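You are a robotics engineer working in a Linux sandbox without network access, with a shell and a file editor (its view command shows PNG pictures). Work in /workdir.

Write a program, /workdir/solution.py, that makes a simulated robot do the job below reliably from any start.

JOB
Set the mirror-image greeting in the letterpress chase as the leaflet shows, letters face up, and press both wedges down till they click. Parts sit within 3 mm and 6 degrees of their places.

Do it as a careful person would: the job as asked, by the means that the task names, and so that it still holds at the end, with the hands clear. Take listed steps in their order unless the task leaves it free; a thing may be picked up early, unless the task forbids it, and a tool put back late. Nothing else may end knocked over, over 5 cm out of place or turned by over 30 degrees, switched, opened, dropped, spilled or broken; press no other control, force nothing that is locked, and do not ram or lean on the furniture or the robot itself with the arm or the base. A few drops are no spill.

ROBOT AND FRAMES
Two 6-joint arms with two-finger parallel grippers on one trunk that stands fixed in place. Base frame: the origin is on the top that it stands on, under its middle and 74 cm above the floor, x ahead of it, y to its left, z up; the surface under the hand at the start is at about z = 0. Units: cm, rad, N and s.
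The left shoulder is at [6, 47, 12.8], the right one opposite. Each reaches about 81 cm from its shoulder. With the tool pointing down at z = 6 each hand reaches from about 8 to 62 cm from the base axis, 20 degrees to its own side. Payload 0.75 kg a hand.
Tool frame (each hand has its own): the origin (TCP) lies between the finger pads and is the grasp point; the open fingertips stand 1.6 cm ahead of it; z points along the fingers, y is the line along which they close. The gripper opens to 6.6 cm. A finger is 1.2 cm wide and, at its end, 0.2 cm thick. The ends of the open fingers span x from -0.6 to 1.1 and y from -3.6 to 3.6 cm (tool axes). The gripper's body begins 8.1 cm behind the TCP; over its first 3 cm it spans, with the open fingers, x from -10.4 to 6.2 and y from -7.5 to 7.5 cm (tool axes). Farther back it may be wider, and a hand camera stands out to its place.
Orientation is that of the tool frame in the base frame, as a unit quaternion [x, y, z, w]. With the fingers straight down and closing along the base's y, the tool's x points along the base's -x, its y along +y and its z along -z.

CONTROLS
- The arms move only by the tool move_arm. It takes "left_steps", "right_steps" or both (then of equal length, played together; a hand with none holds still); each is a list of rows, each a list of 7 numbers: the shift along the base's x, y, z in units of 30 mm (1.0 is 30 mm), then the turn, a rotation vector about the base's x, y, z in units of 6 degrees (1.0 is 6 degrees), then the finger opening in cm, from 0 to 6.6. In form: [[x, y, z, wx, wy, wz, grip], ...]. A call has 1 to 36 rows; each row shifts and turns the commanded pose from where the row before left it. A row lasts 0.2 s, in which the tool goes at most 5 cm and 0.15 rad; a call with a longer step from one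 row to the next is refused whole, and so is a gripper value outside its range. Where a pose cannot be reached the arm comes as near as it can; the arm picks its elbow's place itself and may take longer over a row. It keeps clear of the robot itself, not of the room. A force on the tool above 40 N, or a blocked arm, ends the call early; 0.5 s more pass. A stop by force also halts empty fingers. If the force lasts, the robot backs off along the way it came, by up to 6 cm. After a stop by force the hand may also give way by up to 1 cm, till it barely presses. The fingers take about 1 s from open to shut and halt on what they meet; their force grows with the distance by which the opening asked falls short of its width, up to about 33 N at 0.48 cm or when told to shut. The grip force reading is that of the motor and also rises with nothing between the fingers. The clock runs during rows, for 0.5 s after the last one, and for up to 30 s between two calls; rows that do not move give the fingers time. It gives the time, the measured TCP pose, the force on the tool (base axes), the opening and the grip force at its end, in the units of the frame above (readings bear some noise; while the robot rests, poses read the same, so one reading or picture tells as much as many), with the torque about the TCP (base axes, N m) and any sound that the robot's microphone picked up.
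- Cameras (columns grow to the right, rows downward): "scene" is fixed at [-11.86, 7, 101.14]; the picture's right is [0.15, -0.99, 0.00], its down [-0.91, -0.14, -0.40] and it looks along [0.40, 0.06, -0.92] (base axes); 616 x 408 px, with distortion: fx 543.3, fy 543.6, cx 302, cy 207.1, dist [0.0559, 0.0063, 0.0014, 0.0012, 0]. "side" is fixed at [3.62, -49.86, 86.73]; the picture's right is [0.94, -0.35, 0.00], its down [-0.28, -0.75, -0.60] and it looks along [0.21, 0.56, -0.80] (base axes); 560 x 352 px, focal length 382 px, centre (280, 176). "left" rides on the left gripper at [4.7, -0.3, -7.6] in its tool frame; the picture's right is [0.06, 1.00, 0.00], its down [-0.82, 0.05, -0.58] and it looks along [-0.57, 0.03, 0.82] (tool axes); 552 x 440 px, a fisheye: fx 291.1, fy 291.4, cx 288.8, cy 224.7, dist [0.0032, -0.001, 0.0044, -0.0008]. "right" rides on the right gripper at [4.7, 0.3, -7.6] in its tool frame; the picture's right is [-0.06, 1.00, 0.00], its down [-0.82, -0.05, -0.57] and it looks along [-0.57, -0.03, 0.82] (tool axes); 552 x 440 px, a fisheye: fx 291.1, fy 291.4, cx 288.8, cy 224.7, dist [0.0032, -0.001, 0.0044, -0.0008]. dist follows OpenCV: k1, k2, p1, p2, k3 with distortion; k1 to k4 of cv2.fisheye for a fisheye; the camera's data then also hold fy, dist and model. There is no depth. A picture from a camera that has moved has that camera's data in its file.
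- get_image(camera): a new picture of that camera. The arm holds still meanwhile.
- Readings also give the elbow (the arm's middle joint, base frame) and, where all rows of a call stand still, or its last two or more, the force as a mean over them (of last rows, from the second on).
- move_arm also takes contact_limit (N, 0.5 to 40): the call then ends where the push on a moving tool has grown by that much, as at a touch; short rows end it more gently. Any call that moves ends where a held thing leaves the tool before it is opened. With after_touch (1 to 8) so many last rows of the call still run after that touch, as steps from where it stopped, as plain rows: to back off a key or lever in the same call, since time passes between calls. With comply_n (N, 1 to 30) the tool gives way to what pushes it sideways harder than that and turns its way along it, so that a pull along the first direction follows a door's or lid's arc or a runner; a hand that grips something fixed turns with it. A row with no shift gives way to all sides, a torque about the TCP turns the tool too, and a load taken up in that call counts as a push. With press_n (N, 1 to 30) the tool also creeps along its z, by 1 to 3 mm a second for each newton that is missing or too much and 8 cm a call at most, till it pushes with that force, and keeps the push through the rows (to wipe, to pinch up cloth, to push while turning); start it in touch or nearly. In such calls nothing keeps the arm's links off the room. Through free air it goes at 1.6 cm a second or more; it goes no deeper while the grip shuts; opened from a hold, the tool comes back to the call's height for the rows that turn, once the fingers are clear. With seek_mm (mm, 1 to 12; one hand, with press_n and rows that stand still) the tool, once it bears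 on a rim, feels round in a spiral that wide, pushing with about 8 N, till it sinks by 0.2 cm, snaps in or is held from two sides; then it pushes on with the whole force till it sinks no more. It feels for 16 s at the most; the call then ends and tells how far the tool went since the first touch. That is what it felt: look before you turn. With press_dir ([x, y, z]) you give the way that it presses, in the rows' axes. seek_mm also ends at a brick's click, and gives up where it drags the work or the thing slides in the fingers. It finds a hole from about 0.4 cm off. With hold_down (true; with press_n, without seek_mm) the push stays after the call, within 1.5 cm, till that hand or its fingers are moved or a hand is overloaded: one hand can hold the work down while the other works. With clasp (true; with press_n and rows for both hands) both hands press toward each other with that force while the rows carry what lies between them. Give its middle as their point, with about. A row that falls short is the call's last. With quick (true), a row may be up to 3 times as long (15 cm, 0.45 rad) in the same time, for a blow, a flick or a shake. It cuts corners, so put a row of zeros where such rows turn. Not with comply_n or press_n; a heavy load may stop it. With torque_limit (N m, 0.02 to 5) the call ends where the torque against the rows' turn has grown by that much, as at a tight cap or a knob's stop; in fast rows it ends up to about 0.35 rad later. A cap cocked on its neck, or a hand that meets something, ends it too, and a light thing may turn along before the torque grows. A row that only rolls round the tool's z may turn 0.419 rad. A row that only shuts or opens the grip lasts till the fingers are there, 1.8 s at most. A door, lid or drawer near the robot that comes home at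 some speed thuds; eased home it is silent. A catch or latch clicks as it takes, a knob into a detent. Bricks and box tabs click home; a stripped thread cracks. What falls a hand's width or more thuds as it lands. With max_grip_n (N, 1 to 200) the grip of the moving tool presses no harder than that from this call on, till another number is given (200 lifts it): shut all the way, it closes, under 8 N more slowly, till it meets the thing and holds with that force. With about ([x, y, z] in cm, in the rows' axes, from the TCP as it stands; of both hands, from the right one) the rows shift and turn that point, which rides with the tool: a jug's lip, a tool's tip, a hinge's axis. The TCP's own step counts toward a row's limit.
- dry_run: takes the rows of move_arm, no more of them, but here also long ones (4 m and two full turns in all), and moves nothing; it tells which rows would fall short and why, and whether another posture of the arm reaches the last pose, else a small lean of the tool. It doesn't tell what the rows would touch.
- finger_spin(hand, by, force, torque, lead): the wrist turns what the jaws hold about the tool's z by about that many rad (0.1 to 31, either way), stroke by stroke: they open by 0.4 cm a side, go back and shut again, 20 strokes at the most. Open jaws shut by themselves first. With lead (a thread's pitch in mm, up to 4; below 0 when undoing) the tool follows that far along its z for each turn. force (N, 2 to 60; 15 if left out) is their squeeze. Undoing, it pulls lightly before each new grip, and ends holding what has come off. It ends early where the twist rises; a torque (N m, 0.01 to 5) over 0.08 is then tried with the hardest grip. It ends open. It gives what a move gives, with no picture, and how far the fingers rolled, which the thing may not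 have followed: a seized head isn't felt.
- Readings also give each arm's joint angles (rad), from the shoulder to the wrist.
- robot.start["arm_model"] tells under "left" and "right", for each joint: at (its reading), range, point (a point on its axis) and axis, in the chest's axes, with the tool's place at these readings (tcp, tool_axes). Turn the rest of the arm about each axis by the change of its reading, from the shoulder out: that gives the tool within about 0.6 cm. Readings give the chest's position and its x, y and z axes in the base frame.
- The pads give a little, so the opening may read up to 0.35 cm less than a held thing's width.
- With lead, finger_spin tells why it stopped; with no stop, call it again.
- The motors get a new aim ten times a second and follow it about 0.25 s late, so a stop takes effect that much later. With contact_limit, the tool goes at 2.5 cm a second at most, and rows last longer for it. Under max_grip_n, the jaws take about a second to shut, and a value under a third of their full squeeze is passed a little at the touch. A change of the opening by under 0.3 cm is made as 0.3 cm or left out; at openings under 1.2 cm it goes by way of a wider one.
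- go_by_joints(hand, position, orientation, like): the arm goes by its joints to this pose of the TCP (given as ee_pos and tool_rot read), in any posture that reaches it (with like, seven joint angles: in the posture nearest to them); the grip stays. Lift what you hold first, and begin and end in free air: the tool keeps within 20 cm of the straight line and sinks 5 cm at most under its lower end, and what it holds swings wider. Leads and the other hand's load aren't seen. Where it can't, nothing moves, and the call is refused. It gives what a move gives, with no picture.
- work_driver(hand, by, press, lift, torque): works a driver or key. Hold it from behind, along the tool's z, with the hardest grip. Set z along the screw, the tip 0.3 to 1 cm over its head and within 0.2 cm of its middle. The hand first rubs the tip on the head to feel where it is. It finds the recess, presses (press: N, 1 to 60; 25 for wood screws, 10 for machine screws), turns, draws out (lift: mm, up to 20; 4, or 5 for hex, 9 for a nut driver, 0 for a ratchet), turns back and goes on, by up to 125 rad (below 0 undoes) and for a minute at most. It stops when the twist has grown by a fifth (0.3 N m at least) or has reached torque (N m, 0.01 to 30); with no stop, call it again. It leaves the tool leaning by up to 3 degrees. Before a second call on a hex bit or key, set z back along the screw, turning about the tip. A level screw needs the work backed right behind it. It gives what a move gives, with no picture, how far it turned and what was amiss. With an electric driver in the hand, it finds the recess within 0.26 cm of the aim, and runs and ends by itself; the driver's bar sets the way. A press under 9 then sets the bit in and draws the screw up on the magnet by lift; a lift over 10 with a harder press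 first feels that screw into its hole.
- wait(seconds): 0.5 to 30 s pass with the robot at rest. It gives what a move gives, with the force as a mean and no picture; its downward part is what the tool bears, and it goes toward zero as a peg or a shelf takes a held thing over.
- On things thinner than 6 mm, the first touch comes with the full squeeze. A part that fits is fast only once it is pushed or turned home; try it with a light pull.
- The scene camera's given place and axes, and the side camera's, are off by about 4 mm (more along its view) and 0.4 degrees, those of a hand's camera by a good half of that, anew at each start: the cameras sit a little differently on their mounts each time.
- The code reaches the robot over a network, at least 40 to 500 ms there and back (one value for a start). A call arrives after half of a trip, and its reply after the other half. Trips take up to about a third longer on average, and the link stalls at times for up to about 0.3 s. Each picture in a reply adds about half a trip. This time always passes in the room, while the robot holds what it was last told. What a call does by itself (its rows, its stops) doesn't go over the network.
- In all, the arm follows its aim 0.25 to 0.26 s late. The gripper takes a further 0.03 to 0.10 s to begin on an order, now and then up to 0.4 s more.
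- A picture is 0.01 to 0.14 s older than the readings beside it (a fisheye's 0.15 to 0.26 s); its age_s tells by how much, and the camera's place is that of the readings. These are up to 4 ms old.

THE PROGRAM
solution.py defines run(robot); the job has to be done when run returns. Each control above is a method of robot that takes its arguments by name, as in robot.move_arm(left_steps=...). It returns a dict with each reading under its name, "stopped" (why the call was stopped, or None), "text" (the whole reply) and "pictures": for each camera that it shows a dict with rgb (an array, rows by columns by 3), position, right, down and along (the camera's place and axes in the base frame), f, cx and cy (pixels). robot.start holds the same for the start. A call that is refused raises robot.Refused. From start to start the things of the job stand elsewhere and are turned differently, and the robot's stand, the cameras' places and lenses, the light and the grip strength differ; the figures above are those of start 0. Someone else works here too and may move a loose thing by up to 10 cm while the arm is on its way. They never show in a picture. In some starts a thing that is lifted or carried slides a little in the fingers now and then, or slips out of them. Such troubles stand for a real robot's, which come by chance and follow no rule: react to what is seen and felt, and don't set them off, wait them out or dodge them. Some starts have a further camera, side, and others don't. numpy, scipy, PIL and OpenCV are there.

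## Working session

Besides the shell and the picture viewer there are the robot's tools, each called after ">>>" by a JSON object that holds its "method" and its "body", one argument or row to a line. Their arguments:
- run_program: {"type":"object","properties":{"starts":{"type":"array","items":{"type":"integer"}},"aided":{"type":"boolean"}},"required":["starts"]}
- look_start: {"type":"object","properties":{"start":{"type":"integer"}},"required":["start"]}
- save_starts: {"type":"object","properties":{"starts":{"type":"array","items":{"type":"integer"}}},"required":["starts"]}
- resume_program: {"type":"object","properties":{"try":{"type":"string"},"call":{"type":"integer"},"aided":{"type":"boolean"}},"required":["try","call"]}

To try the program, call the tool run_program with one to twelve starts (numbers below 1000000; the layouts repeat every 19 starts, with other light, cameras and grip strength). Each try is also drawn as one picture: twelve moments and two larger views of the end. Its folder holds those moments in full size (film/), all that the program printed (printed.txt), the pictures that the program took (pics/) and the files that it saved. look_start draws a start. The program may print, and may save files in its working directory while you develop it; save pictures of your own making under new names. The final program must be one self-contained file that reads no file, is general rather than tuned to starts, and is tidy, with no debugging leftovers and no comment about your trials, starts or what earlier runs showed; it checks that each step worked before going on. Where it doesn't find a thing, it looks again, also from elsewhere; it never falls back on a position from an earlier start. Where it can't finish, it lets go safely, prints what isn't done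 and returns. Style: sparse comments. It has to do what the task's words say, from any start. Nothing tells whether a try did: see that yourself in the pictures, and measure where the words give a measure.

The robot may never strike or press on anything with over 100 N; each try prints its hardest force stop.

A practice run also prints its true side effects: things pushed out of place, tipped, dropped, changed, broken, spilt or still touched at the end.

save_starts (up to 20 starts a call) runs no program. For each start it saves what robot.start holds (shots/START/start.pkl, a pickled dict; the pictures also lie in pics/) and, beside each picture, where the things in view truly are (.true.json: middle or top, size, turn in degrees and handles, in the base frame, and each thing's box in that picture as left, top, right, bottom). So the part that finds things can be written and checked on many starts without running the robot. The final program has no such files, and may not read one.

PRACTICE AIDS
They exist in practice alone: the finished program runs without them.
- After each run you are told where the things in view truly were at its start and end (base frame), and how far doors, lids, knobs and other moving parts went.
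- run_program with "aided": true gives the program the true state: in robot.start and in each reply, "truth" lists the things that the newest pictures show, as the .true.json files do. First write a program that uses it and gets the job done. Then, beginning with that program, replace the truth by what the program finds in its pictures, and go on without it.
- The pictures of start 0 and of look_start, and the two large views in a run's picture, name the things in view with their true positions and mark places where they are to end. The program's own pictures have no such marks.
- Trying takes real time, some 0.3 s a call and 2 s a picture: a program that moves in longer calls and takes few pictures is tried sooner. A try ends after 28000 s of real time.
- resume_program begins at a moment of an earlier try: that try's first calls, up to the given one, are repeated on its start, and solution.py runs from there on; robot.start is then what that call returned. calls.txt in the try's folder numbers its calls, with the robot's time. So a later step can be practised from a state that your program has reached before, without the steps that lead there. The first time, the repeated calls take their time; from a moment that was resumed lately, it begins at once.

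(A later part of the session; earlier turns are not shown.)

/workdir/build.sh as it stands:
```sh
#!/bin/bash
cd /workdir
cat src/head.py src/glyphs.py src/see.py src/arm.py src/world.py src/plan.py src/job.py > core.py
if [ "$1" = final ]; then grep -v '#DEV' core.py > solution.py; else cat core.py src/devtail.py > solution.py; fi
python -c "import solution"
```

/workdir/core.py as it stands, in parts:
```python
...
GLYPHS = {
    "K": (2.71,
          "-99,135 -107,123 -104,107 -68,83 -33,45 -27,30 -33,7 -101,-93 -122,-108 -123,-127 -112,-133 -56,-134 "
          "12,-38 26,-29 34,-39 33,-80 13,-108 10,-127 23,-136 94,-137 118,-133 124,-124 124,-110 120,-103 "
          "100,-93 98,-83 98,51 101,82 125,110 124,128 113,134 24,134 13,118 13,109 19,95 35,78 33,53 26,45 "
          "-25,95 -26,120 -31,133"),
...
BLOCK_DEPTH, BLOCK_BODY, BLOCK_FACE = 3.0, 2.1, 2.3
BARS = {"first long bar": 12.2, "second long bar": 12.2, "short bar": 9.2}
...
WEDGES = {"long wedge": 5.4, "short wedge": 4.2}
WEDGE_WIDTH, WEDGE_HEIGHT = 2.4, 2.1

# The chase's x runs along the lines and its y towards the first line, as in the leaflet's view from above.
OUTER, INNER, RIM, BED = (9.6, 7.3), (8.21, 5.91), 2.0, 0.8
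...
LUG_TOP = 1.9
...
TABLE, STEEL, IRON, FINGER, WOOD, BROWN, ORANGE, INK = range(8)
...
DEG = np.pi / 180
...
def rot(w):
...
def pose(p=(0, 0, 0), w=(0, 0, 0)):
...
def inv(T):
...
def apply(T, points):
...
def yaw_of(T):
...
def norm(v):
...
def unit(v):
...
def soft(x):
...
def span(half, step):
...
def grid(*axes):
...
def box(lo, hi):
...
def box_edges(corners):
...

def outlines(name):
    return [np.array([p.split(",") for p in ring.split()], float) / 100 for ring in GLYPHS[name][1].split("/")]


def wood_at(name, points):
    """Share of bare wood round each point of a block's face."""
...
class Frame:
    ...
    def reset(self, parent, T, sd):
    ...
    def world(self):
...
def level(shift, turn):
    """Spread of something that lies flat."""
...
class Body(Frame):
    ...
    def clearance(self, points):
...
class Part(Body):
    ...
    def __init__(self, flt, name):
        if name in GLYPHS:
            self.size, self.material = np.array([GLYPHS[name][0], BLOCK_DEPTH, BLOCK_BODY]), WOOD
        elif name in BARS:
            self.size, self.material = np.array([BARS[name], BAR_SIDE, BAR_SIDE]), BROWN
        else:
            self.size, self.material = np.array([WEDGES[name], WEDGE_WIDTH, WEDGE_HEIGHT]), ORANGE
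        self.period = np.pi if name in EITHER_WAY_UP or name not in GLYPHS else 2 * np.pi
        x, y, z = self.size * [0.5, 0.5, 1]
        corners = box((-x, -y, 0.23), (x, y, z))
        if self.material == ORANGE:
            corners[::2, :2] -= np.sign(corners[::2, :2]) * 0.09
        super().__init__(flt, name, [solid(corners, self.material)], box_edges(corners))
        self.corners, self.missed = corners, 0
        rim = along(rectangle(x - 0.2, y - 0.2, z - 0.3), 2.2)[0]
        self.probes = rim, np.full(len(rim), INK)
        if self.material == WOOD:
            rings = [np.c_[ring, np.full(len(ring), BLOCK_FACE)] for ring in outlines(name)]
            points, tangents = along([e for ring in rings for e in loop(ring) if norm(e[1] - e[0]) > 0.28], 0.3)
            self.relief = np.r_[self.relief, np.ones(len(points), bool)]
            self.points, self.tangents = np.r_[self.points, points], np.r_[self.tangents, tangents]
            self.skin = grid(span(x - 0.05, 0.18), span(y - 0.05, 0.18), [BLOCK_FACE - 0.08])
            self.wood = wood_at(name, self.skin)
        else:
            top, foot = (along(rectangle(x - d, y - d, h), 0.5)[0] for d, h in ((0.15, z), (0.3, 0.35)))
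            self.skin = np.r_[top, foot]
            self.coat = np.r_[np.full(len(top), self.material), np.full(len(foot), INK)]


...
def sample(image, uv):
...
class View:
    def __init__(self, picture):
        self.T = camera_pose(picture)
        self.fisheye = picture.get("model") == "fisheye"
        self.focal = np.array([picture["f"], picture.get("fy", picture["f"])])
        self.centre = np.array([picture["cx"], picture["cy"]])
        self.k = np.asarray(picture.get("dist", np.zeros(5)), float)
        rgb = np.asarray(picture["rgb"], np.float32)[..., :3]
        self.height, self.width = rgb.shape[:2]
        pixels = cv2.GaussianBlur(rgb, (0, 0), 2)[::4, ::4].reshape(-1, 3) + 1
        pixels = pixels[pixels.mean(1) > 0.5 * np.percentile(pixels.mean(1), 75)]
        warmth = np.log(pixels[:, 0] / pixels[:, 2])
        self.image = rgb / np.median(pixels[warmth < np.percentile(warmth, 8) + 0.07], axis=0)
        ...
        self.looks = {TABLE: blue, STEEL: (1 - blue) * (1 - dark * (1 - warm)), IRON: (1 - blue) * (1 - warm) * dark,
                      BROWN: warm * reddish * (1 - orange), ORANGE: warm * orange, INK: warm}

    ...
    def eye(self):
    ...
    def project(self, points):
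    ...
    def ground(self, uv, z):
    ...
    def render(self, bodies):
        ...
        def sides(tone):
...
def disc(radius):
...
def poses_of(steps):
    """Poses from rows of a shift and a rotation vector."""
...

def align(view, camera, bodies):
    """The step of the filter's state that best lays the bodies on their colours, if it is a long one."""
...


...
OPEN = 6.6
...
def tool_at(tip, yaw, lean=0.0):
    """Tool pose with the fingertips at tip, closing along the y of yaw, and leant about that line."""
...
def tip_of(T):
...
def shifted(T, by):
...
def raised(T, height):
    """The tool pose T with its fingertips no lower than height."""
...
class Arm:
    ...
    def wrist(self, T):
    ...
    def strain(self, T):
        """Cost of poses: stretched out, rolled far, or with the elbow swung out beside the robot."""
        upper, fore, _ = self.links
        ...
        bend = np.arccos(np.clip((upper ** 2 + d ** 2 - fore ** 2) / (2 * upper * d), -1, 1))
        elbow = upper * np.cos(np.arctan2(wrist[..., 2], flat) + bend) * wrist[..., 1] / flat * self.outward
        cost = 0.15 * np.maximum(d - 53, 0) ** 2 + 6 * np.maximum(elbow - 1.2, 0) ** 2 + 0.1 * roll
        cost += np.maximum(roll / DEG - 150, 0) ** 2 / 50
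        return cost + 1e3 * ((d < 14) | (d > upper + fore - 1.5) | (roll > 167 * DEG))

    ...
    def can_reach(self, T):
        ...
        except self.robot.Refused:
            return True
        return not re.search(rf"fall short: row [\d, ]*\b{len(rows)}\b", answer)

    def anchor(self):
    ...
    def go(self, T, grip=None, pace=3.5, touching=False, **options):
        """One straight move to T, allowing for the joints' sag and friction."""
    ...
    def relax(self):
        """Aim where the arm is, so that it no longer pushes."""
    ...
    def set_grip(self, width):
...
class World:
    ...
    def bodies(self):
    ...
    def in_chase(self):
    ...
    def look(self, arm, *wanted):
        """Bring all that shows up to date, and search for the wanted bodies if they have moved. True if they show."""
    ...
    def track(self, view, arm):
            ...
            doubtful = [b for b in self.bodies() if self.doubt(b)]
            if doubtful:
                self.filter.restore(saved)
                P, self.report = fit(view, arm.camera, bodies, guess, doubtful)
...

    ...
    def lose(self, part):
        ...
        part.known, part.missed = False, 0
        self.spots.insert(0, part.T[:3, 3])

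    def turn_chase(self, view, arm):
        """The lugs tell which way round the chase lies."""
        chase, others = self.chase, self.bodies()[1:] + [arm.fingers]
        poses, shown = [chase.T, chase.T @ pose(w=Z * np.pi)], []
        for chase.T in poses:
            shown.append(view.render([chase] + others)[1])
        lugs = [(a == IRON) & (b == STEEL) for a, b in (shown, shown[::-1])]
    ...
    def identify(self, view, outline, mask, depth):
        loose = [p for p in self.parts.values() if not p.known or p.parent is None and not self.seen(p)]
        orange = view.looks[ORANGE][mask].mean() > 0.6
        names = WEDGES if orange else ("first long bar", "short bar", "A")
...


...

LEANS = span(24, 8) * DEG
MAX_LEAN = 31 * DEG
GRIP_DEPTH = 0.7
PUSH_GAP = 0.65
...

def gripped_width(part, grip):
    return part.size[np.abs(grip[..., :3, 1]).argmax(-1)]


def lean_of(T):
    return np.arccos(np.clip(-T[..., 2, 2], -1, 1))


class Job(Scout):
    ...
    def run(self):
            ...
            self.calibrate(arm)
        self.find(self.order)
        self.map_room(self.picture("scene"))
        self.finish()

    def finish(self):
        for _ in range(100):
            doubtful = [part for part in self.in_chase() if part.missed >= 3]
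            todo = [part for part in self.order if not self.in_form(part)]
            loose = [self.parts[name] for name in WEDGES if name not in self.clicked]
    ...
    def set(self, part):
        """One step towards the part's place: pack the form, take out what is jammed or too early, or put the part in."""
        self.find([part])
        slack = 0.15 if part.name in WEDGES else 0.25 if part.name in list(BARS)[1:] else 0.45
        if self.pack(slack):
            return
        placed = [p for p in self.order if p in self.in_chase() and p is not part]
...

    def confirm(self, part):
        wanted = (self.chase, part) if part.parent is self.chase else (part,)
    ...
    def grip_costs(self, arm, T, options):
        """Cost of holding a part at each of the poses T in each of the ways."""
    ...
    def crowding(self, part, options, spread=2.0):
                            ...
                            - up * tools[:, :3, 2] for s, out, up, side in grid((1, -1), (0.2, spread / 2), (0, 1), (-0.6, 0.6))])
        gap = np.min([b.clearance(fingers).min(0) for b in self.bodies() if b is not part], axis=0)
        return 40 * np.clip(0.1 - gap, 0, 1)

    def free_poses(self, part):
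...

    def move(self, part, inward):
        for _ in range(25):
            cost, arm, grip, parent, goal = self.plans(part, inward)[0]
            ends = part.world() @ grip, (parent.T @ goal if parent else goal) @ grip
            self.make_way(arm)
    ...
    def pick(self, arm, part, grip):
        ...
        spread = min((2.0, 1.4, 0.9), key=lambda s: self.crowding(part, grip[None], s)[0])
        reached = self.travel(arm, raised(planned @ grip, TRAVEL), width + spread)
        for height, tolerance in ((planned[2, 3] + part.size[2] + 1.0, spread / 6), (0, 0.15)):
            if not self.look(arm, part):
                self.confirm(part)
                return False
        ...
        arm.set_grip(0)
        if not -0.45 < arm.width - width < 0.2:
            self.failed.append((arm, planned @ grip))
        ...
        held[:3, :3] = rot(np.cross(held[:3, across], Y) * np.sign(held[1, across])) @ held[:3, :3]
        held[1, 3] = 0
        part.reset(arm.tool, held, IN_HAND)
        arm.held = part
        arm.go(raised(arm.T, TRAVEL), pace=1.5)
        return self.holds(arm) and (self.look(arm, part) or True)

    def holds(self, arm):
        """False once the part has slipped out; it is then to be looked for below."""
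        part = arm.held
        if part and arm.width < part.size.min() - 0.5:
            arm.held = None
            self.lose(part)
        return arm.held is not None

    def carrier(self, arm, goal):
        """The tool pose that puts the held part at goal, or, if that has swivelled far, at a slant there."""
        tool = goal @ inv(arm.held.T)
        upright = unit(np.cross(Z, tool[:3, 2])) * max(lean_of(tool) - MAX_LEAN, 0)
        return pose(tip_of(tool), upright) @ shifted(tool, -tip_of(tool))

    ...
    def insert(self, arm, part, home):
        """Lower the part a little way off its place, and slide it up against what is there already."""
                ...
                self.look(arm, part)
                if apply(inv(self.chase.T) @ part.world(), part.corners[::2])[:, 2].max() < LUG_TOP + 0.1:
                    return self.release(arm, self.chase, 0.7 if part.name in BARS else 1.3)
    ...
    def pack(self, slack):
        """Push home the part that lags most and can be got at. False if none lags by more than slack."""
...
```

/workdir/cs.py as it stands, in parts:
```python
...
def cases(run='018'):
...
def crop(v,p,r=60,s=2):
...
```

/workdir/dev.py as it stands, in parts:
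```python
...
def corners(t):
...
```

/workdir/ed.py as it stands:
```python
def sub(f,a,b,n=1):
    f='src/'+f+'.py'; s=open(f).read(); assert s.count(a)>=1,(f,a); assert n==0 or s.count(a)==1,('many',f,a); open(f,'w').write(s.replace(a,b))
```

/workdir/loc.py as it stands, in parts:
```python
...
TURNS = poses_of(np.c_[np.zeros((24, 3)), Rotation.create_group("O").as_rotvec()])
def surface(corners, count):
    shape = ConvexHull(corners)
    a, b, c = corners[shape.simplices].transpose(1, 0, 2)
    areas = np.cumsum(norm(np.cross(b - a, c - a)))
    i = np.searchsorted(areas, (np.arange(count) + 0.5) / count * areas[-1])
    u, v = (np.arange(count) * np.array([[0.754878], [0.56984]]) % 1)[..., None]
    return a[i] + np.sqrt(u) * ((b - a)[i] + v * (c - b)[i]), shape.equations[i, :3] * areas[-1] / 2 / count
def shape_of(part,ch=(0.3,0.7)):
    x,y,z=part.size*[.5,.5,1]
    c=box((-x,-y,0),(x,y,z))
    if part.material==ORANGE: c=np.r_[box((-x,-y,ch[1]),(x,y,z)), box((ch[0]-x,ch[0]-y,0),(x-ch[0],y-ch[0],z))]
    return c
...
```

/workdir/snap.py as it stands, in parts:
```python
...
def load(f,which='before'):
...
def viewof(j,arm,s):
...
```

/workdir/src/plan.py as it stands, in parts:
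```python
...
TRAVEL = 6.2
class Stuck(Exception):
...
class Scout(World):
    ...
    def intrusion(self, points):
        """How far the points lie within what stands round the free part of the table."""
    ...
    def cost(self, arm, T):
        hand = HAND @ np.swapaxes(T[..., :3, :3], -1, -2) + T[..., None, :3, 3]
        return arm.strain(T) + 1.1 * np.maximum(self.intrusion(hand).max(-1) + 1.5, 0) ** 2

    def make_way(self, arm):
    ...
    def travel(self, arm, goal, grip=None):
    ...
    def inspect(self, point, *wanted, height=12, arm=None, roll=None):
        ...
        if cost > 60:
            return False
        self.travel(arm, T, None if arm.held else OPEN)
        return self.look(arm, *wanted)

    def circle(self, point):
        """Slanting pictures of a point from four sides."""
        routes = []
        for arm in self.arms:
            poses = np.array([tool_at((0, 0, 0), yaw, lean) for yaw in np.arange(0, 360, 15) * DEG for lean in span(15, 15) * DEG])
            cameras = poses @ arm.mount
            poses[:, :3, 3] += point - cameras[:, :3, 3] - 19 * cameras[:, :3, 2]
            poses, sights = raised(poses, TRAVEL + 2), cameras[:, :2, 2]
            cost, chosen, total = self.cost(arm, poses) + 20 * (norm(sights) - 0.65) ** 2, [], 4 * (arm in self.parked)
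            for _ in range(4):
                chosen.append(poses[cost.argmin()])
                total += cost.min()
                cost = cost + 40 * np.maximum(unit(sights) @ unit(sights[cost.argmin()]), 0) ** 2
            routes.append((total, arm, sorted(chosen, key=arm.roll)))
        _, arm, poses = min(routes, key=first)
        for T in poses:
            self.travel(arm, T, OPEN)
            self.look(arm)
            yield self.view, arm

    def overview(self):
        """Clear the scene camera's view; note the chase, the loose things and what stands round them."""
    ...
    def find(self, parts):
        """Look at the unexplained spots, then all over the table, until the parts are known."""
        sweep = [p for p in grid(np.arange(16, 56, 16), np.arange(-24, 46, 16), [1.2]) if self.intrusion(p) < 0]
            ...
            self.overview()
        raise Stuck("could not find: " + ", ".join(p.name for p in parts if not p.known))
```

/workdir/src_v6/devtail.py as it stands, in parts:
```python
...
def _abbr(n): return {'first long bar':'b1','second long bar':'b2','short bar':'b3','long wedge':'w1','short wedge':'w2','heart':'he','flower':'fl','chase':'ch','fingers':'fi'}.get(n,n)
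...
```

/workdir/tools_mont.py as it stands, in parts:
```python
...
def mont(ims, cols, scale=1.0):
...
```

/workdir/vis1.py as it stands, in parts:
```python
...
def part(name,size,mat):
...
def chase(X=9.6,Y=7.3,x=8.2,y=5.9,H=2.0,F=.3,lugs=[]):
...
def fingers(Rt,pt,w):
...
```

```bash
cd /workdir && cat > /tmp/e1.py <<'E'
from ed import sub
sub('see','WEDGE_WIDTH, WEDGE_HEIGHT = 2.4, 2.1\n','WEDGE_WIDTH, WEDGE_HEIGHT, WEDGE_CHAMFER = 2.4, 2.1, np.array([0.3, 0.3, 0.7])\n')
sub('see','''def outlines(name):''','''def surface(corners, count):
    """Points spread evenly over a convex solid, each with the outward vector of its share of the area."""
    shape = ConvexHull(corners)
    a, b, c = corners[shape.simplices].transpose(1, 0, 2)
    areas = np.cumsum(norm(np.cross(b - a, c - a))) / 2
    i = np.searchsorted(areas, (np.arange(count) + 0.5) / count * areas[-1])
    u, v = (np.arange(count) * np.array([[0.754878], [0.56984]]) % 1)[..., None]
    return a[i] + np.sqrt(u) * ((b - a)[i] + v * (c - b)[i]), shape.equations[i, :3] * areas[-1] / count


def outlines(name):''')
sub('see','self.corners, self.missed = corners, 0','self.corners, self.middle, self.missed, self.fallen = corners, pose(Z * z / 2), 0, False')
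sub('see','''                      BROWN: warm * reddish''','''                      WOOD: soft((self.warmth - 0.42) / 0.05) * soft((0.025 - self.hue) / 0.008),
                      BROWN: warm * reddish''')
sub('see','''def align(view, camera, bodies):''','''QUARTER_TURNS = poses_of(np.c_[np.zeros((24, 3)), Rotation.create_group("O").as_rotvec()])


class Sightings:
    """Pictures from several sides of a part that may lie any way up. The poses here are those of its middle."""

    def __init__(self, part, allowed):
        self.part, self.allowed, self.random = part, allowed, np.random.default_rng(0)
        self.views, self.seeds = [], np.zeros((0, 3))
        half, chamfer = part.size / 2, WEDGE_CHAMFER * (part.material == ORANGE)
        foot = half - chamfer * (X + Y)
        self.points, self.areas = surface(np.r_[box(chamfer * Z - half, half), box(-foot, foot)], 1600)
        self.bare = np.ones(len(self.points))
        if part.name in GLYPHS:
            face = self.points[:, 2] > half[2] - 1e-3
            self.bare[face] = wood_at(part.name, self.points[face])
            self.points[self.bare < 0.5, 2] += 0.15

    def add(self, view, bodies):
        depth, material = view.render(bodies)
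        seen, expected = view.looks[self.part.material], np.float32(material == self.part.material)
        for block in (b for b in bodies if b.name in GLYPHS):
            rings = [apply(block.world(), np.c_[ring, np.full(len(ring), BLOCK_FACE)]) for ring in outlines(block.name)]
            cv2.fillPoly(expected, [np.int32(view.project(ring).round()) for ring in rings], 0)
        odd = np.abs(seen - cv2.GaussianBlur(expected, (0, 0), 1))
        self.views.append((view, np.float32(np.dstack([depth, seen, odd]))))
        uv = np.argwhere(cv2.erode(np.uint8((seen * odd > 0.5) & (material != FINGER)), disc(2)))[:, ::-1]
        if len(uv):
            seeds = view.ground(self.random.choice(uv, 5000), self.random.uniform(0.8, 5, 5000))
            self.seeds = np.r_[self.seeds, seeds[self.allowed(seeds)][:1200]]

    def rate(self, poses, stride):
        """How much better the pictures are explained with the part at each pose, as a share of its surface."""
        turns = poses[:, :3, :3].transpose(0, 2, 1)
        points = np.float32(self.points[::stride] @ turns + poses[:, None, :3, 3])
        areas, gain = np.float32(unit(self.areas[::stride]) @ turns), 0
        for view, maps in self.views:
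            rays = np.float32(points - view.eye)
            distance = norm(rays)
            depth, seen, odd = np.moveaxis(sample(maps, view.project(points)), -1, 0)
            shown = np.maximum(-(rays * areas).sum(-1), 0) * 400 / distance ** 3 * soft((depth + 0.3 - distance) / 0.05)
            gain += (shown * (odd - np.abs(seen - self.bare[::stride]))).mean(1)
        return gain * self.allowed(poses[:, :3, 3])

    def climb(self, poses, spread, stride, rounds):
        """Improve each pose by ever smaller random steps; the best score and pose at the end."""
        spread = spread * np.repeat([1, 2 / self.part.size.max()], 3)
        for _ in range(rounds):
            shape = 17, len(poses), 6
            steps = self.random.normal(size=shape) * (self.random.random(shape) < 0.6) * spread
            steps[0], spread = 0, 0.8 * spread
            trials = poses_of(steps.reshape(-1, 6)).reshape(17, -1, 4, 4) @ poses
            trials[..., :3, 3] = poses[:, :3, 3] + steps[..., :3]
            scores = self.rate(trials.reshape(-1, 4, 4), stride).reshape(17, -1)
            poses = trials[scores.argmax(0), np.arange(len(poses))]
        return scores.max(), poses[scores.max(0).argmax()]

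    def best(self, chase):
        """The part's pose, or None if it does not show; and whether it lies flat on the table or the bed."""
        if not len(self.seeds):
            return None, False
        poses = poses_of(np.c_[self.seeds, Z * self.random.uniform(0, 7, (len(self.seeds), 1))])
        poses = poses @ self.random.choice(QUARTER_TURNS, len(poses))
        _, T = self.climb(poses[np.argsort(-self.rate(poses, 16))[:50]], 0.7, 8, 10)
        _, T = self.climb(T @ QUARTER_TURNS, 0.3, 4, 10)
        score, T = self.climb(T[None], 0.12, 1, 14)
        if score < 0.15:
            return None, False
        poses = T @ QUARTER_TURNS
        poses[:, :3, :3] = rot(np.cross(poses[poses[:, 2, 2].argmax(), :3, 2], Z)) @ poses[:, :3, :3]
        poses[:, 2, 3] = BED * (chase.distance(T[:3, 3]) < 0) - (poses[:, 2, :3] @ self.points.T).min(1)
        flat_score, flat = self.climb(poses, level(0.15, 0.15 / DEG), 1, 7)
        return (flat, True) if flat_score > 0.91 * score else (T, False)


def align(view, camera, bodies):''')

sub('arm','''        elbow = upper * np.cos(np.arctan2(wrist[..., 2], flat) + bend) * wrist[..., 1] / flat * self.outward
        cost = 0.15 * np.maximum(d - 53, 0) ** 2 + 6 * np.maximum(elbow - 1.2, 0) ** 2 + 0.1 * roll
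        cost += np.maximum(roll / DEG - 150, 0) ** 2 / 50
''','''        rise = (np.arctan2(wrist[..., 2], flat) + bend)[..., None]
        elbow = upper * (np.cos(rise) * unit(wrist * (X + Y)) + np.sin(rise) * Z)
        straight = (unit(wrist - elbow) * T[..., :3, 2]).sum(-1)
        cost = 0.15 * np.maximum(d - 53, 0) ** 2 + 6 * np.maximum(elbow[..., 1] * self.outward - 1.2, 0) ** 2
        cost += 0.1 * roll + np.maximum(roll / DEG - 150, 0) ** 2 / 50 + 2000 * np.maximum(straight - 0.89, 0) ** 2
''')
sub('arm','"""Cost of poses: stretched out, rolled far, or with the elbow swung out beside the robot."""','"""Cost of poses: stretched out, the elbow swung out beside the robot, the wrist rolled far or straight."""')

sub('world','''        loose = [p for p in self.parts.values() if not p.known or p.parent is None and not self.seen(p)]
''','''        loose = [p for p in self.parts.values() if not (p.fallen or p.known and (p.parent or self.seen(p)))]
''')
sub('world','''        self.spots.insert(0, part.T[:3, 3])
''','''        self.spots.insert(0, part.T[:3, 3])

    def stand(self, part, parent, T):
        """Note that the part stands upright at T, in the chase or on the table."""
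        T = inv(parent.T) @ T if parent else T
        height = BED + 0.12 * (part.name in WEDGES) if parent else 0
        part.reset(parent, pose((*T[:2, 3], height), Z * yaw_of(T)), level(0.15, 3))
''')

sub('plan','''        return arm.strain(T) + 1.1 * np.maximum(self.intrusion(hand).max(-1) + 1.5, 0) ** 2
''','''        low = np.maximum(4.4 - hand[..., :-1, 2].min(-1), 0)
        return arm.strain(T) + 1.1 * np.maximum(self.intrusion(hand).max(-1) + 1.5, 0) ** 2 + 15 * low ** 2
''')
s=open('src/plan.py').read()
a=s.index('    def circle('); b=s.index('    def overview(')
s=s[:a]+'''    def round_views(self, point):
        """The hand and its poses for slanting pictures of a point from four sides."""
        routes = []
        for arm in self.arms:
            poses = np.array([tool_at((0, 0, 0), *a) for a in grid(np.arange(0, 360, 15), span(15, 15)) * DEG])
            cameras = poses @ arm.mount
            poses[:, :3, 3] += point - cameras[:, :3, 3] - 19 * cameras[:, :3, 2]
            poses, sights = raised(poses, TRAVEL + 2.5), cameras[:, :2, 2]
            cost = self.cost(arm, poses) + 25 * (norm(sights) - 0.7) ** 2
            chosen, total = [], 4 * (arm in self.parked)
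            for _ in range(4):
                chosen.append(poses[cost.argmin()])
                total += cost.min()
                cost = cost + 40 * np.maximum(unit(sights) @ unit(sights[cost.argmin()]), 0) ** 2
            routes.append((total, arm, sorted(chosen, key=arm.roll)))
        return min(routes, key=first)[1:]

'''+s[b:]
s=s.replace('''        """Look at the unexplained spots, then all over the table, until the parts are known."""''','''        """Look at the unexplained spots, then all over the table, until the parts are known. True if they are."""''')
s=s.replace('''            else:
                return
            # What''','''            else:
                return True
            # What''')
s=s.replace('''        raise Stuck("could not find: " + ", ".join(p.name for p in parts if not p.known))
''','''        return False

    def find_fallen(self, part):
        """The part's pose, any way up, and whether it lies flat: sought where it was, then at the nearest spots."""
        visited = [np.array([*part.T[:2, 3], 1.5])]
        for _ in range(8):
            spot = visited[-1]
            sightings = Sightings(part, lambda p: (norm(p - spot) < 15) & (self.intrusion(p) < 1))
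            arm, poses = self.round_views(spot)
            for T in poses:
                self.travel(arm, T, OPEN)
                self.look(arm)
                sightings.add(self.view, self.bodies() + [arm.fingers])
            T, flat = sightings.best(self.chase)
            if T is None:
                self.overview()
            elif norm(T[:3, 3] - spot) < 5:
                return T @ inv(part.middle), flat
            spots = self.spots if T is None else [T[:3, 3]]
            spots = [s for s in spots if self.intrusion(s) < 1 and norm(s - visited).min() > 4 * (T is None)]
            if not spots:
                break
            visited.append(min(spots, key=lambda s: norm(s - visited[0])))
        raise Stuck("could not find the " + part.name)
''')
open('src/plan.py','w').write(s)

sub('job','''LEANS = span(24, 8) * DEG
MAX_LEAN = 31 * DEG
''','''LEANS, WIDE_LEANS = span(24, 8) * DEG, span(42, 7) * DEG
MAX_LEAN, MAX_WIDE_LEAN = 31 * DEG, 44 * DEG
''')
sub('job','''def gripped_width(part, grip):''','''def tumbled_grips(part):
    """Tool poses in the part's frame that take it round its middle from above, however it lies."""
    spots = grid(span(part.size[0] / 2 - 1.4, 1.5) if part.name in BARS else [0], [0], [0])
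    tools = np.array([tool_at(Z * up, 0, lean) for up in (-0.15, part.size.min() / 2 - GRIP_DEPTH) for lean in WIDE_LEANS])
    options = np.concatenate([part.middle @ pose(spot) @ turn @ tools for spot in spots for turn in QUARTER_TURNS])
    return options[(gripped_width(part, options) < 5.6) & (lean_of(part.world() @ options) < MAX_WIDE_LEAN)]


def gripped_width(part, grip):''')
sub('job','''        self.find(self.order)
''','''        if not self.find(self.order):
            raise Stuck("could not find: " + ", ".join(part.name for part in self.order if not part.known))
''')
sub('job','''            doubtful = [part for part in self.in_chase() if part.missed >= 3]
''','''            fallen = [part for part in self.order if part.fallen]
            doubtful = [part for part in self.in_chase() if part.missed >= 3]
''')
sub('job','''            if doubtful:
                self.confirm''','''            if fallen:
                self.retrieve(fallen[0])
            elif doubtful:
                self.confirm''')
sub('job','''        self.find([part])
        slack =''','''        part.fallen = not self.find([part])
        slack =''')
sub('job','''        if self.pack(slack):
            return''','''        if part.fallen or self.pack(slack):
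            return''')
sub('job','''    def confirm(self, part):''','''    def retrieve(self, part):
        """One step towards having a fallen part upright on the table or the bed."""
        self.lose(part)
        T, flat = self.find_fallen(part)
        part.known = True
        if flat and (abs(T[2, 0]) < 0.5 if part.name in BARS else T[2, 2] > 0.5):
            T = T @ part.middle
            self.stand(part, self.chase if self.chase.distance(T[:3, 3]) < 0 else None, T)
            part.fallen = False
        else:
            part.reset(None, T, np.repeat([0.15, 3 * DEG], 3))
            self.move(part, False)

    def confirm(self, part):''')
sub('job','''        gap = np.min([b.clearance(fingers).min(0) for b in self.bodies() if b is not part], axis=0)
''','''        gap = np.min([b.clearance(fingers) for b in self.bodies() if b is not part] + [fingers[..., 2]], axis=(0, 1))
''')
sub('job','''    def move(self, part, inward):
        for _ in range(25):
            cost, arm, grip, parent, goal = self.plans(part, inward)[0]
''','''    def turning_plans(self, part):
        """Ways to take a fallen part to a spot on the table and tip it there as far towards upright as may be."""
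        options, stops = tumbled_grips(part), self.free_poses(part)
        tools, ends = part.world() @ options, np.array([tool_at(Z, 0, lean) for lean in WIDE_LEANS])
        up = (ends[:, None] @ inv(options))[..., 2, :3]
        foot, off = np.abs(up).argmax(-1), tip_of(tools) - (part.world() @ part.middle)[:3, 3]
        landing = 40 * (1 - np.abs(up).max(-1)) + 3 * part.size[foot]
        landing -= 16 * (foot == 2) * np.sign(up[..., 2]) * (part.name not in BARS)
        awkward = self.crowding(part, options, 1.4) + 0.7 * norm(off) + 4 * off[:, 2] + 14 * np.abs(tools[:, 2, 1])
        plans = []
        for arm in self.arms:
            putting = self.grip_costs(arm, stops, ends)
            total = self.grip_costs(arm, np.eye(4), tools) + awkward + putting.min(0)[:, None] + landing
            i, j = np.unravel_index(total.argmin(), total.shape)
            goal = stops[putting[:, i].argmin()] @ ends[i] @ inv(options[j])
            plans.append((total[i, j], arm, options[j], None, shifted(goal, Z * (0.25 - heights(part, goal).min()))))
        return sorted(plans, key=first)

    def move(self, part, inward):
        for _ in range(25):
            cost, arm, grip, parent, goal = (self.turning_plans(part) if part.fallen else self.plans(part, inward))[0]
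''')
sub('job','''def lean_of(T):''','''def heights(part, T):
    return apply(T, part.corners)[:, 2]


def lean_of(T):''')
sub('job','''        reached = self.travel(arm, raised(planned @ grip, TRAVEL), width + spread)
        for height, tolerance in ((planned[2, 3] + part.size[2] + 1.0, spread / 6), (0, 0.15)):
            if not self.look(arm, part):
''','''        top = heights(part, planned).max()
        reached = self.travel(arm, raised(planned @ grip, max(TRAVEL, top + 3)), width + spread)
        for height, tolerance in ((top + 1, spread / 6), (0, 0.15)):
            if not (self.look(arm, part) or part.fallen):
''')
sub('job','''        if not -0.45 < arm.width - width < 0.2:''','''        if abs(arm.width + 0.125 - width) > (0.9 if part.fallen else 0.325):''')
sub('job','''        held[1, 3] = 0
''','''        held[1, 3] -= (held @ part.middle)[1, 3]
''')
sub('job','''        arm.go(raised(arm.T, TRAVEL), pace=1.5)
        return self.holds(arm) and''','''        arm.go(raised(arm.T, max(TRAVEL, top + 3)), pace=1.5)
        return self.holds(arm) and''')
sub('job','''        """False once the part has slipped out; it is then to be looked for below."""''','''        """False once the part has slipped out."""''')
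sub('job','''            arm.held = None
            self.lose(part)
''','''            arm.held, part.fallen = None, True
            self.lose(part)
''')
sub('job','''        upright = unit(np.cross(Z, tool[:3, 2])) * max(lean_of(tool) - MAX_LEAN, 0)
''','''        upright = unit(np.cross(Z, tool[:3, 2])) * max(lean_of(tool) - (MAX_WIDE_LEAN if arm.held.fallen else MAX_LEAN), 0)
''')
sub('job','''        part = arm.held
        T = inv(parent.T) @ part.world() if parent else part.world()
        arm.relax()
        arm.set_grip(arm.width + spread)
        arm.held = None
        rest = BED + 0.12 * (part.name in WEDGES) if parent else 0
        part.reset(parent, pose((*T[:2, 3], rest), Z * yaw_of(T)), level(0.15, 3))
''','''        part, T = arm.held, arm.held.world()
        arm.relax()
        arm.set_grip(arm.width + spread)
        arm.held, part.known = None, not part.fallen
        self.stand(part, parent, T)
''')
sub('job','''apply(inv(self.chase.T) @ part.world(), part.corners[::2])[:, 2].max() < LUG_TOP + 0.1''','''heights(part, inv(self.chase.T) @ part.world())[::2].max() < LUG_TOP + 0.1''')
E
python /tmp/e1.py && ./build.sh && cat > loc3.py <<'E'
import sys,time
from cs import *
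from snap import _abbr
C=cases()
for i in (map(int,sys.argv[1:]) if sys.argv[1:] else range(len(C))):
    d,n,ns,t=C[i]; spot=np.array(t['centre']); sg=None
    for k in ns:
        j,arm,s=load('%s/s%04d.pkl'%(d,k),'after'); v=viewof(j,arm,s); part=j.parts[n]
        sg=sg or Sightings(part,lambda p:norm(p-spot)<7); sg.add(v,j.bodies()+[arm.fingers])
    t0=time.time(); T,flat=sg.best(j.chase)
    if T is None: print(i,'none'); continue
    tilt=lambda T:np.arccos(np.clip(T[2,2],-1,1))/DEG; z=apply(T,sg.points)[:,2]
    part.reset(None,T@inv(part.middle),0.1); part.known=part.fallen=True; t1=time.time()
    j.room=pickle.load(open(sorted(glob.glob(d+'/c0*.pkl'))[0],'rb'))['room']
    c,a,g,_,goal=j.turning_plans(part)[0]; tool=part.world()@g
    print(i,_abbr(n),'true t%d'%t['tilt'],t['foot_top_z'],'est',flat,'t%d z%.2f %.2f'%(tilt(T),z.min(),z.max()),'d%.2f sc%.2f'%(norm((T[:3,3]-spot)[:2]),sg.rate(T[None],1)[0]),'%.0fs'%(t1-t0),
      '| %.0f %s w%.1f lean %.0f->%.0f t%.0f crowd %.0f %.1fs'%(c,a.side[0],gripped_width(part,g),np.arcsin(tool[2,0])/DEG,np.arcsin((goal@g)[2,0])/DEG,tilt(goal),j.crowding(part,g[None],1.4)[0],time.time()-t1),flush=True)
E
export OMP_NUM_THREADS=1; (python loc3.py $(seq 0 23) > tmp/l1.txt 2>&1 & python loc3.py $(seq 24 46) > tmp/l2.txt 2>&1; wait); cat tmp/l1.txt tmp/l2.txt
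```

```text
0 w1 true t0 [3.1, 5.2] est False t0 z2.99 5.13 d0.36 sc1.18 5s | -10 l w2.4 lean -7->-7 t0 crowd 0 0.1s
1 w2 true t0 [0.0, 2.1] est True t0 z0.00 2.10 d0.39 sc0.90 5s | -10 r w2.4 lean 0->-0 t0 crowd 0 0.1s
2 w1 true t0 [0.0, 2.1] est True t1 z-0.00 2.16 d0.38 sc0.84 4s | -10 l w5.4 lean 1->-0 t0 crowd 0 0.1s
3 w2 true t0 [0.0, 2.1] est True t0 z0.00 2.10 d0.60 sc0.89 4s | -7 r w4.2 lean 28->21 t7 crowd 0 0.1s
4 T true t90 [0.0, 2.0] est True t90 z0.00 2.00 d0.27 sc0.83 4s | -3 l w3.0 lean 28->-42 t20 crowd 0 0.0s
5 b1 true t12 [0.8, 4.0] est False t85 z0.87 3.91 d0.39 sc1.04 5s | 7 l w1.6 lean 13->7 t90 crowd 0 0.0s
6 w1 true t90 [0.8, 3.2] est True t90 z0.80 3.23 d0.34 sc0.93 5s | -3 r w5.4 lean 28->-42 t20 crowd 0 0.1s
7 he true t0 [0.0, 2.3] est True t0 z0.00 2.25 d0.33 sc0.36 5s | -10 l w2.7 lean 0->-0 t0 crowd 0 0.1s
8 U true t90 [0.0, 2.2] est True t89 z0.00 2.24 d0.30 sc0.79 5s | -3 l w3.0 lean 28->-42 t20 crowd 0 0.1s
9 O true t180 [0.0, 2.3] est True t179 z0.00 2.25 d0.36 sc0.90 5s | 13 l w3.0 lean -42->28 t110 crowd 0 0.1s
10 b2 true t90 [0.0, 1.6] est True t89 z0.00 1.60 d0.41 sc0.95 4s | 4 r w1.6 lean 0->-0 t90 crowd 0 0.0s
11 w2 true t0 [0.0, 2.1] est True t0 z0.00 2.10 d0.33 sc0.91 5s | -10 r w2.4 lean -0->-0 t0 crowd 0 0.1s
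12 Y true t0 [0.8, 3.1] est True t0 z0.80 3.05 d0.27 sc0.54 5s | -10 l w2.2 lean -0->-0 t0 crowd 0 0.1s
13 b2 true t0 [0.8, 2.4] est False t93 z-3.79 4.06 d6.84 sc0.28 4s | 17 l w1.6 lean 4->-21 t90 crowd 10 0.0s
14 w1 true t90 [0.8, 3.2] est True t90 z0.80 3.20 d0.16 sc0.93 4s | -3 l w5.4 lean -42->28 t20 crowd 0 0.1s
15 fl true t90 [0.0, 2.9] est True t89 z0.00 2.87 d0.26 sc0.66 5s | -3 l w3.0 lean -42->28 t20 crowd 0 0.1s
16 b3 true t0 [0.0, 1.6] est True t90 z0.00 1.60 d0.26 sc0.90 4s | 4 r w1.6 lean -0->-0 t90 crowd 0 0.1s
17 w2 true t90 [0.0, 2.4] est True t89 z0.00 2.40 d0.19 sc0.84 5s | -3 r w4.2 lean -42->28 t20 crowd 0 0.1s
18 U true t180 [0.8, 3.1] est True t179 z0.80 3.05 d0.07 sc0.86 5s | 16 r w3.0 lean -42->28 t110 crowd 0 0.1s
19 b2 true t99 [0.0, 5.3] est False t82 z0.16 5.20 d0.10 sc0.84 5s | 12 r w1.6 lean 18->28 t90 crowd 0 0.0s
20 w1 true t90 [0.8, 3.2] est True t90 z0.80 3.21 d0.14 sc0.78 5s | 3 l w5.4 lean 14->-42 t34 crowd 0 0.1s
21 O true t180 [0.0, 2.3] est True t179 z0.00 2.25 d0.17 sc0.69 5s | 13 l w3.0 lean 28->-42 t110 crowd 0 0.1s
22 Y true t0 [0.0, 2.3] est True t0 z0.00 2.25 d0.15 sc0.34 5s | -10 l w3.0 lean 0->-0 t0 crowd 0 0.1s
23 fl true t0 [0.0, 2.3] est True t0 z0.00 2.25 d0.12 sc0.16 5s | -10 l w2.9 lean -0->-0 t0 crowd 0 0.1s
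24 b3 true t90 [0.0, 1.6] est True t90 z0.00 1.60 d0.09 sc0.77 4s | 5 l w1.6 lean 0->-0 t90 crowd 0 0.0s
25 w2 true t90 [0.0, 2.4] est True t90 z0.00 2.40 d0.10 sc0.81 5s | 7 r w2.1 lean 0->-0 t90 crowd 0 0.1s
26 O true t90 [0.0, 2.1] est True t90 z0.00 2.12 d0.18 sc0.74 5s | 9 r w3.0 lean -14->-14 t90 crowd 1 0.1s
27 b2 true t0 [0.8, 2.4] est False t89 z2.19 4.08 d6.83 sc0.75 5s | 5 r w1.6 lean -1->-0 t90 crowd 0 0.0s
28 w1 true t2 [2.0, 4.3] est False t1 z1.97 4.19 d0.23 sc1.07 5s | -9 r w2.4 lean -15->-14 t0 crowd 0 0.1s
29 Y true t90 [0.0, 2.2] est True t90 z0.00 2.24 d0.44 sc0.70 5s | 6 l w2.1 lean -0->-0 t90 crowd 0 0.1s
30 fl true t90 [0.0, 2.9] est True t89 z0.00 2.87 d0.36 sc0.60 4s | -3 l w3.0 lean -42->28 t20 crowd 0 0.1s
31 b3 true t0 [0.0, 1.6] est True t90 z0.00 1.60 d0.25 sc0.80 5s | 4 r w1.6 lean -0->-0 t90 crowd 0 0.1s
32 w2 true t180 [0.0, 2.1] est True t179 z0.00 2.10 d0.30 sc0.93 5s | 14 r w4.2 lean 28->-42 t110 crowd 0 0.1s
33 he true t18 [2.4, 5.7] est False t17 z2.46 5.56 d0.47 sc0.51 5s | -8 l w2.7 lean -9->7 t0 crowd 0 0.1s
34 b2 true t0 [0.8, 2.4] est False t84 z0.79 4.26 d6.30 sc1.00 4s | 6 l w1.6 lean 2->-7 t90 crowd 0 0.0s
35 w1 true t0 [3.1, 5.2] est False t101 z2.79 5.48 d0.48 sc1.13 4s | -0 r w5.4 lean 40->-42 t20 crowd 0 0.1s
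36 U true t90 [0.0, 2.2] est True t89 z0.00 2.24 d0.52 sc0.62 4s | -3 l w3.0 lean 28->-42 t20 crowd 0 0.1s
37 O true t180 [0.0, 2.3] est True t89 z0.00 2.12 d0.85 sc0.74 4s | -2 r w3.0 lean -42->28 t20 crowd 0 0.1s
38 w2 true t180 [0.0, 2.1] est True t179 z0.00 2.10 d0.34 sc0.81 4s | 14 r w4.2 lean 28->-42 t110 crowd 0 0.1s
39 T true t0 [2.0, 4.3] est True t89 z0.80 3.93 d0.76 sc0.43 5s | -0 r w2.0 lean 35->-42 t13 crowd 0 0.1s
40 b1 true t8 [0.8, 4.0] est False t93 z0.87 4.07 d0.79 sc1.13 5s | 5 r w1.6 lean 0->-7 t90 crowd 0 0.0s
41 w1 true t0 [0.8, 2.9] est True t0 z0.80 2.90 d0.75 sc1.05 5s | -10 l w2.4 lean -7->-7 t0 crowd 0 0.1s
42 he true t0 [0.0, 2.3] est True t0 z0.00 2.25 d0.71 sc0.23 4s | -10 l w2.7 lean -0->-0 t0 crowd 0 0.1s
43 U true t90 [0.0, 2.2] est True t90 z0.00 2.24 d0.81 sc0.74 5s | -3 l w3.0 lean 28->-42 t20 crowd 0 0.1s
44 O true t90 [0.0, 2.1] est True t90 z0.00 2.14 d0.81 sc0.75 5s | -2 r w3.0 lean 28->-42 t20 crowd 0 0.1s
45 b2 true t90 [0.0, 1.6] est True t89 z0.00 1.60 d0.78 sc0.96 5s | 4 r w1.6 lean 0->-0 t90 crowd 0 0.0s
46 w2 true t90 [0.0, 2.4] est True t90 z0.00 2.40 d0.80 sc0.79 5s | -3 l w4.2 lean -42->28 t20 crowd 0 0.1s
```

```bash
cd /workdir && cat > loc4.py <<'E'
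import sys,time
from cs import *
C=cases(); ims=[]
for i in map(int,sys.argv[1:]):
    d,n,ns,t=C[i]; spot=np.array(t['centre']); sg=None
    for k in ns:
        j,arm,s=load('%s/s%04d.pkl'%(d,k),'after'); v=viewof(j,arm,s); part=j.parts[n]
        sg=sg or Sightings(part,lambda p:norm(p-spot)<7); sg.add(v,j.bodies()+[arm.fingers])
    T,flat=sg.best(j.chase)
    for v,m in sg.views:
        im,M=crop(v,spot,37,2); c=v.project(apply(T,box(-part.size/2,part.size/2)))@M[:,:2].T+M[:,2]
        mm=cv2.warpAffine(np.uint8(np.dstack([m[...,2]*0,m[...,1],m[...,2]]).clip(0,1)*255),M,im.shape[:2])
        for a,b in box_edges(c): cv2.line(mm,tuple(np.int32(a)),tuple(np.int32(b)),(255,0,255),1)
        ims+=[im,mm]
cv2.imwrite('tmp/a.png',mont(ims,8,1))
E
python loc4.py 23 42 39 22 37
```

```text
(no output)
```

View /workdir/tmp/a.png

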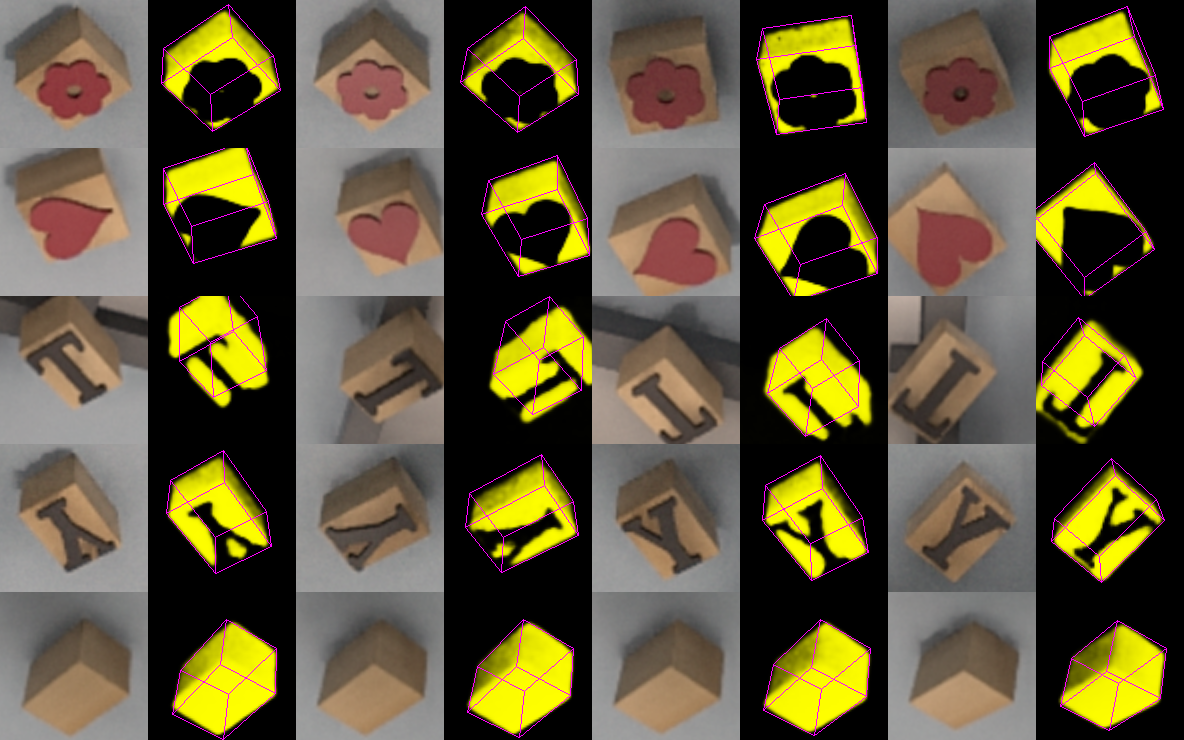

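```bash
cd /workdir && python - <<'E'
from ed import sub
sub('see','''        self.views.append((view,''','''        if self.part.name in GLYPHS:
            odd = np.maximum(odd, (material == TABLE) * np.maximum(view.looks[INK], soft((0.33 - view.light) / 0.03)))
        self.views.append((view,''')
E
./build.sh; cat > loc5.py <<'E'
import sys,time
from cs import *
from snap import _abbr
C=cases()
for i in map(int,sys.argv[1:]):
    d,n,ns,t=C[i]; spot=np.array(t['centre']); sg=None
    for k in ns:
        j,arm,s=load('%s/s%04d.pkl'%(d,k),'after'); v=viewof(j,arm,s); part=j.parts[n]
        sg=sg or Sightings(part,lambda p:norm(p-spot)<7); sg.add(v,j.bodies()+[arm.fingers])
    o='%d %s true t%d %s:'%(i,_abbr(n),t['tilt'],t['foot_top_z'])
    for r in range(4):
        T,flat=sg.best(j.chase)
        if T is None: o+=' none'; continue
        o+=' | %s t%d z%.1f sc%.2f'%('F' if flat else '-',np.arccos(np.clip(T[2,2],-1,1))/DEG,apply(T,sg.points)[:,2].min(),sg.rate(T[None],1)[0])
    print(o,flush=True)
E
export OMP_NUM_THREADS=1; (python loc5.py 4 7 8 9 12 15 18 21 22 0 > tmp/l1.txt 2>&1 & python loc5.py 23 26 29 33 36 39 42 43 44 35 > tmp/l2.txt 2>&1; wait); cat tmp/l1.txt tmp/l2.txt
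```

```text
4 T true t90 [0.0, 2.0]: | F t90 z0.0 sc0.92 | F t90 z0.0 sc0.92 | F t90 z0.0 sc0.92 | F t90 z0.0 sc0.92
7 he true t0 [0.0, 2.3]: | F t0 z0.0 sc0.87 | F t0 z0.0 sc0.87 | F t0 z0.0 sc0.87 | F t0 z0.0 sc0.87
8 U true t90 [0.0, 2.2]: | F t89 z0.0 sc0.91 | F t89 z0.0 sc0.91 | F t89 z0.0 sc0.91 | F t90 z0.0 sc0.91
9 O true t180 [0.0, 2.3]: | F t179 z0.0 sc0.96 | F t179 z0.0 sc0.96 | F t179 z0.0 sc0.96 | F t179 z0.0 sc0.96
12 Y true t0 [0.8, 3.1]: | F t0 z0.8 sc0.53 | F t0 z0.8 sc0.53 | F t0 z0.8 sc0.53 | F t0 z0.8 sc0.53
15 fl true t90 [0.0, 2.9]: | F t89 z0.0 sc0.82 | F t89 z0.0 sc0.82 | F t89 z0.0 sc0.82 | F t89 z0.0 sc0.82
18 U true t180 [0.8, 3.1]: | F t179 z0.8 sc0.86 | F t179 z0.8 sc0.86 | F t179 z0.8 sc0.86 | F t179 z0.8 sc0.86
21 O true t180 [0.0, 2.3]: | F t179 z0.0 sc0.79 | F t179 z0.0 sc0.79 | F t179 z0.0 sc0.79 | F t179 z0.0 sc0.79
22 Y true t0 [0.0, 2.3]: | F t0 z0.0 sc0.60 | F t0 z-0.0 sc0.60 | F t0 z0.0 sc0.60 | F t0 z-0.0 sc0.60
0 w1 true t0 [3.1, 5.2]: | - t0 z3.0 sc1.18 | - t0 z3.0 sc1.18 | - t1 z2.9 sc1.18 | - t99 z2.9 sc1.15
23 fl true t0 [0.0, 2.3]: | F t0 z0.0 sc0.73 | F t0 z0.0 sc0.73 | F t0 z0.0 sc0.73 | F t0 z0.0 sc0.73
26 O true t90 [0.0, 2.1]: | F t90 z0.0 sc0.80 | F t90 z-0.0 sc0.80 | F t90 z0.0 sc0.80 | F t90 z0.0 sc0.80
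29 Y true t90 [0.0, 2.2]: | F t89 z0.0 sc0.85 | F t89 z0.0 sc0.85 | F t89 z0.0 sc0.85 | F t89 z0.0 sc0.85
33 he true t18 [2.4, 5.7]: | - t17 z2.4 sc0.51 | - t17 z2.4 sc0.51 | - t17 z2.4 sc0.51 | - t17 z2.4 sc0.51
36 U true t90 [0.0, 2.2]: | F t90 z0.0 sc0.78 | F t90 z0.0 sc0.78 | F t89 z0.0 sc0.78 | F t89 z0.0 sc0.78
39 T true t0 [2.0, 4.3]: | - t90 z1.6 sc0.52 | - t89 z1.5 sc0.52 | - t1 z2.0 sc0.69 | - t95 z1.7 sc0.53
42 he true t0 [0.0, 2.3]: | F t0 z0.0 sc0.80 | F t0 z0.0 sc0.80 | F t0 z0.0 sc0.80 | F t0 z0.0 sc0.80
43 U true t90 [0.0, 2.2]: | F t90 z0.0 sc0.86 | F t89 z0.0 sc0.86 | F t90 z0.0 sc0.86 | F t90 z0.0 sc0.86
44 O true t90 [0.0, 2.1]: | F t89 z0.0 sc0.89 | F t89 z0.0 sc0.89 | F t89 z0.0 sc0.89 | F t89 z0.0 sc0.89
35 w1 true t0 [3.1, 5.2]: | - t101 z2.8 sc1.13 | - t102 z2.8 sc1.13 | - t2 z3.0 sc1.16 | - t1 z3.0 sc1.16
```

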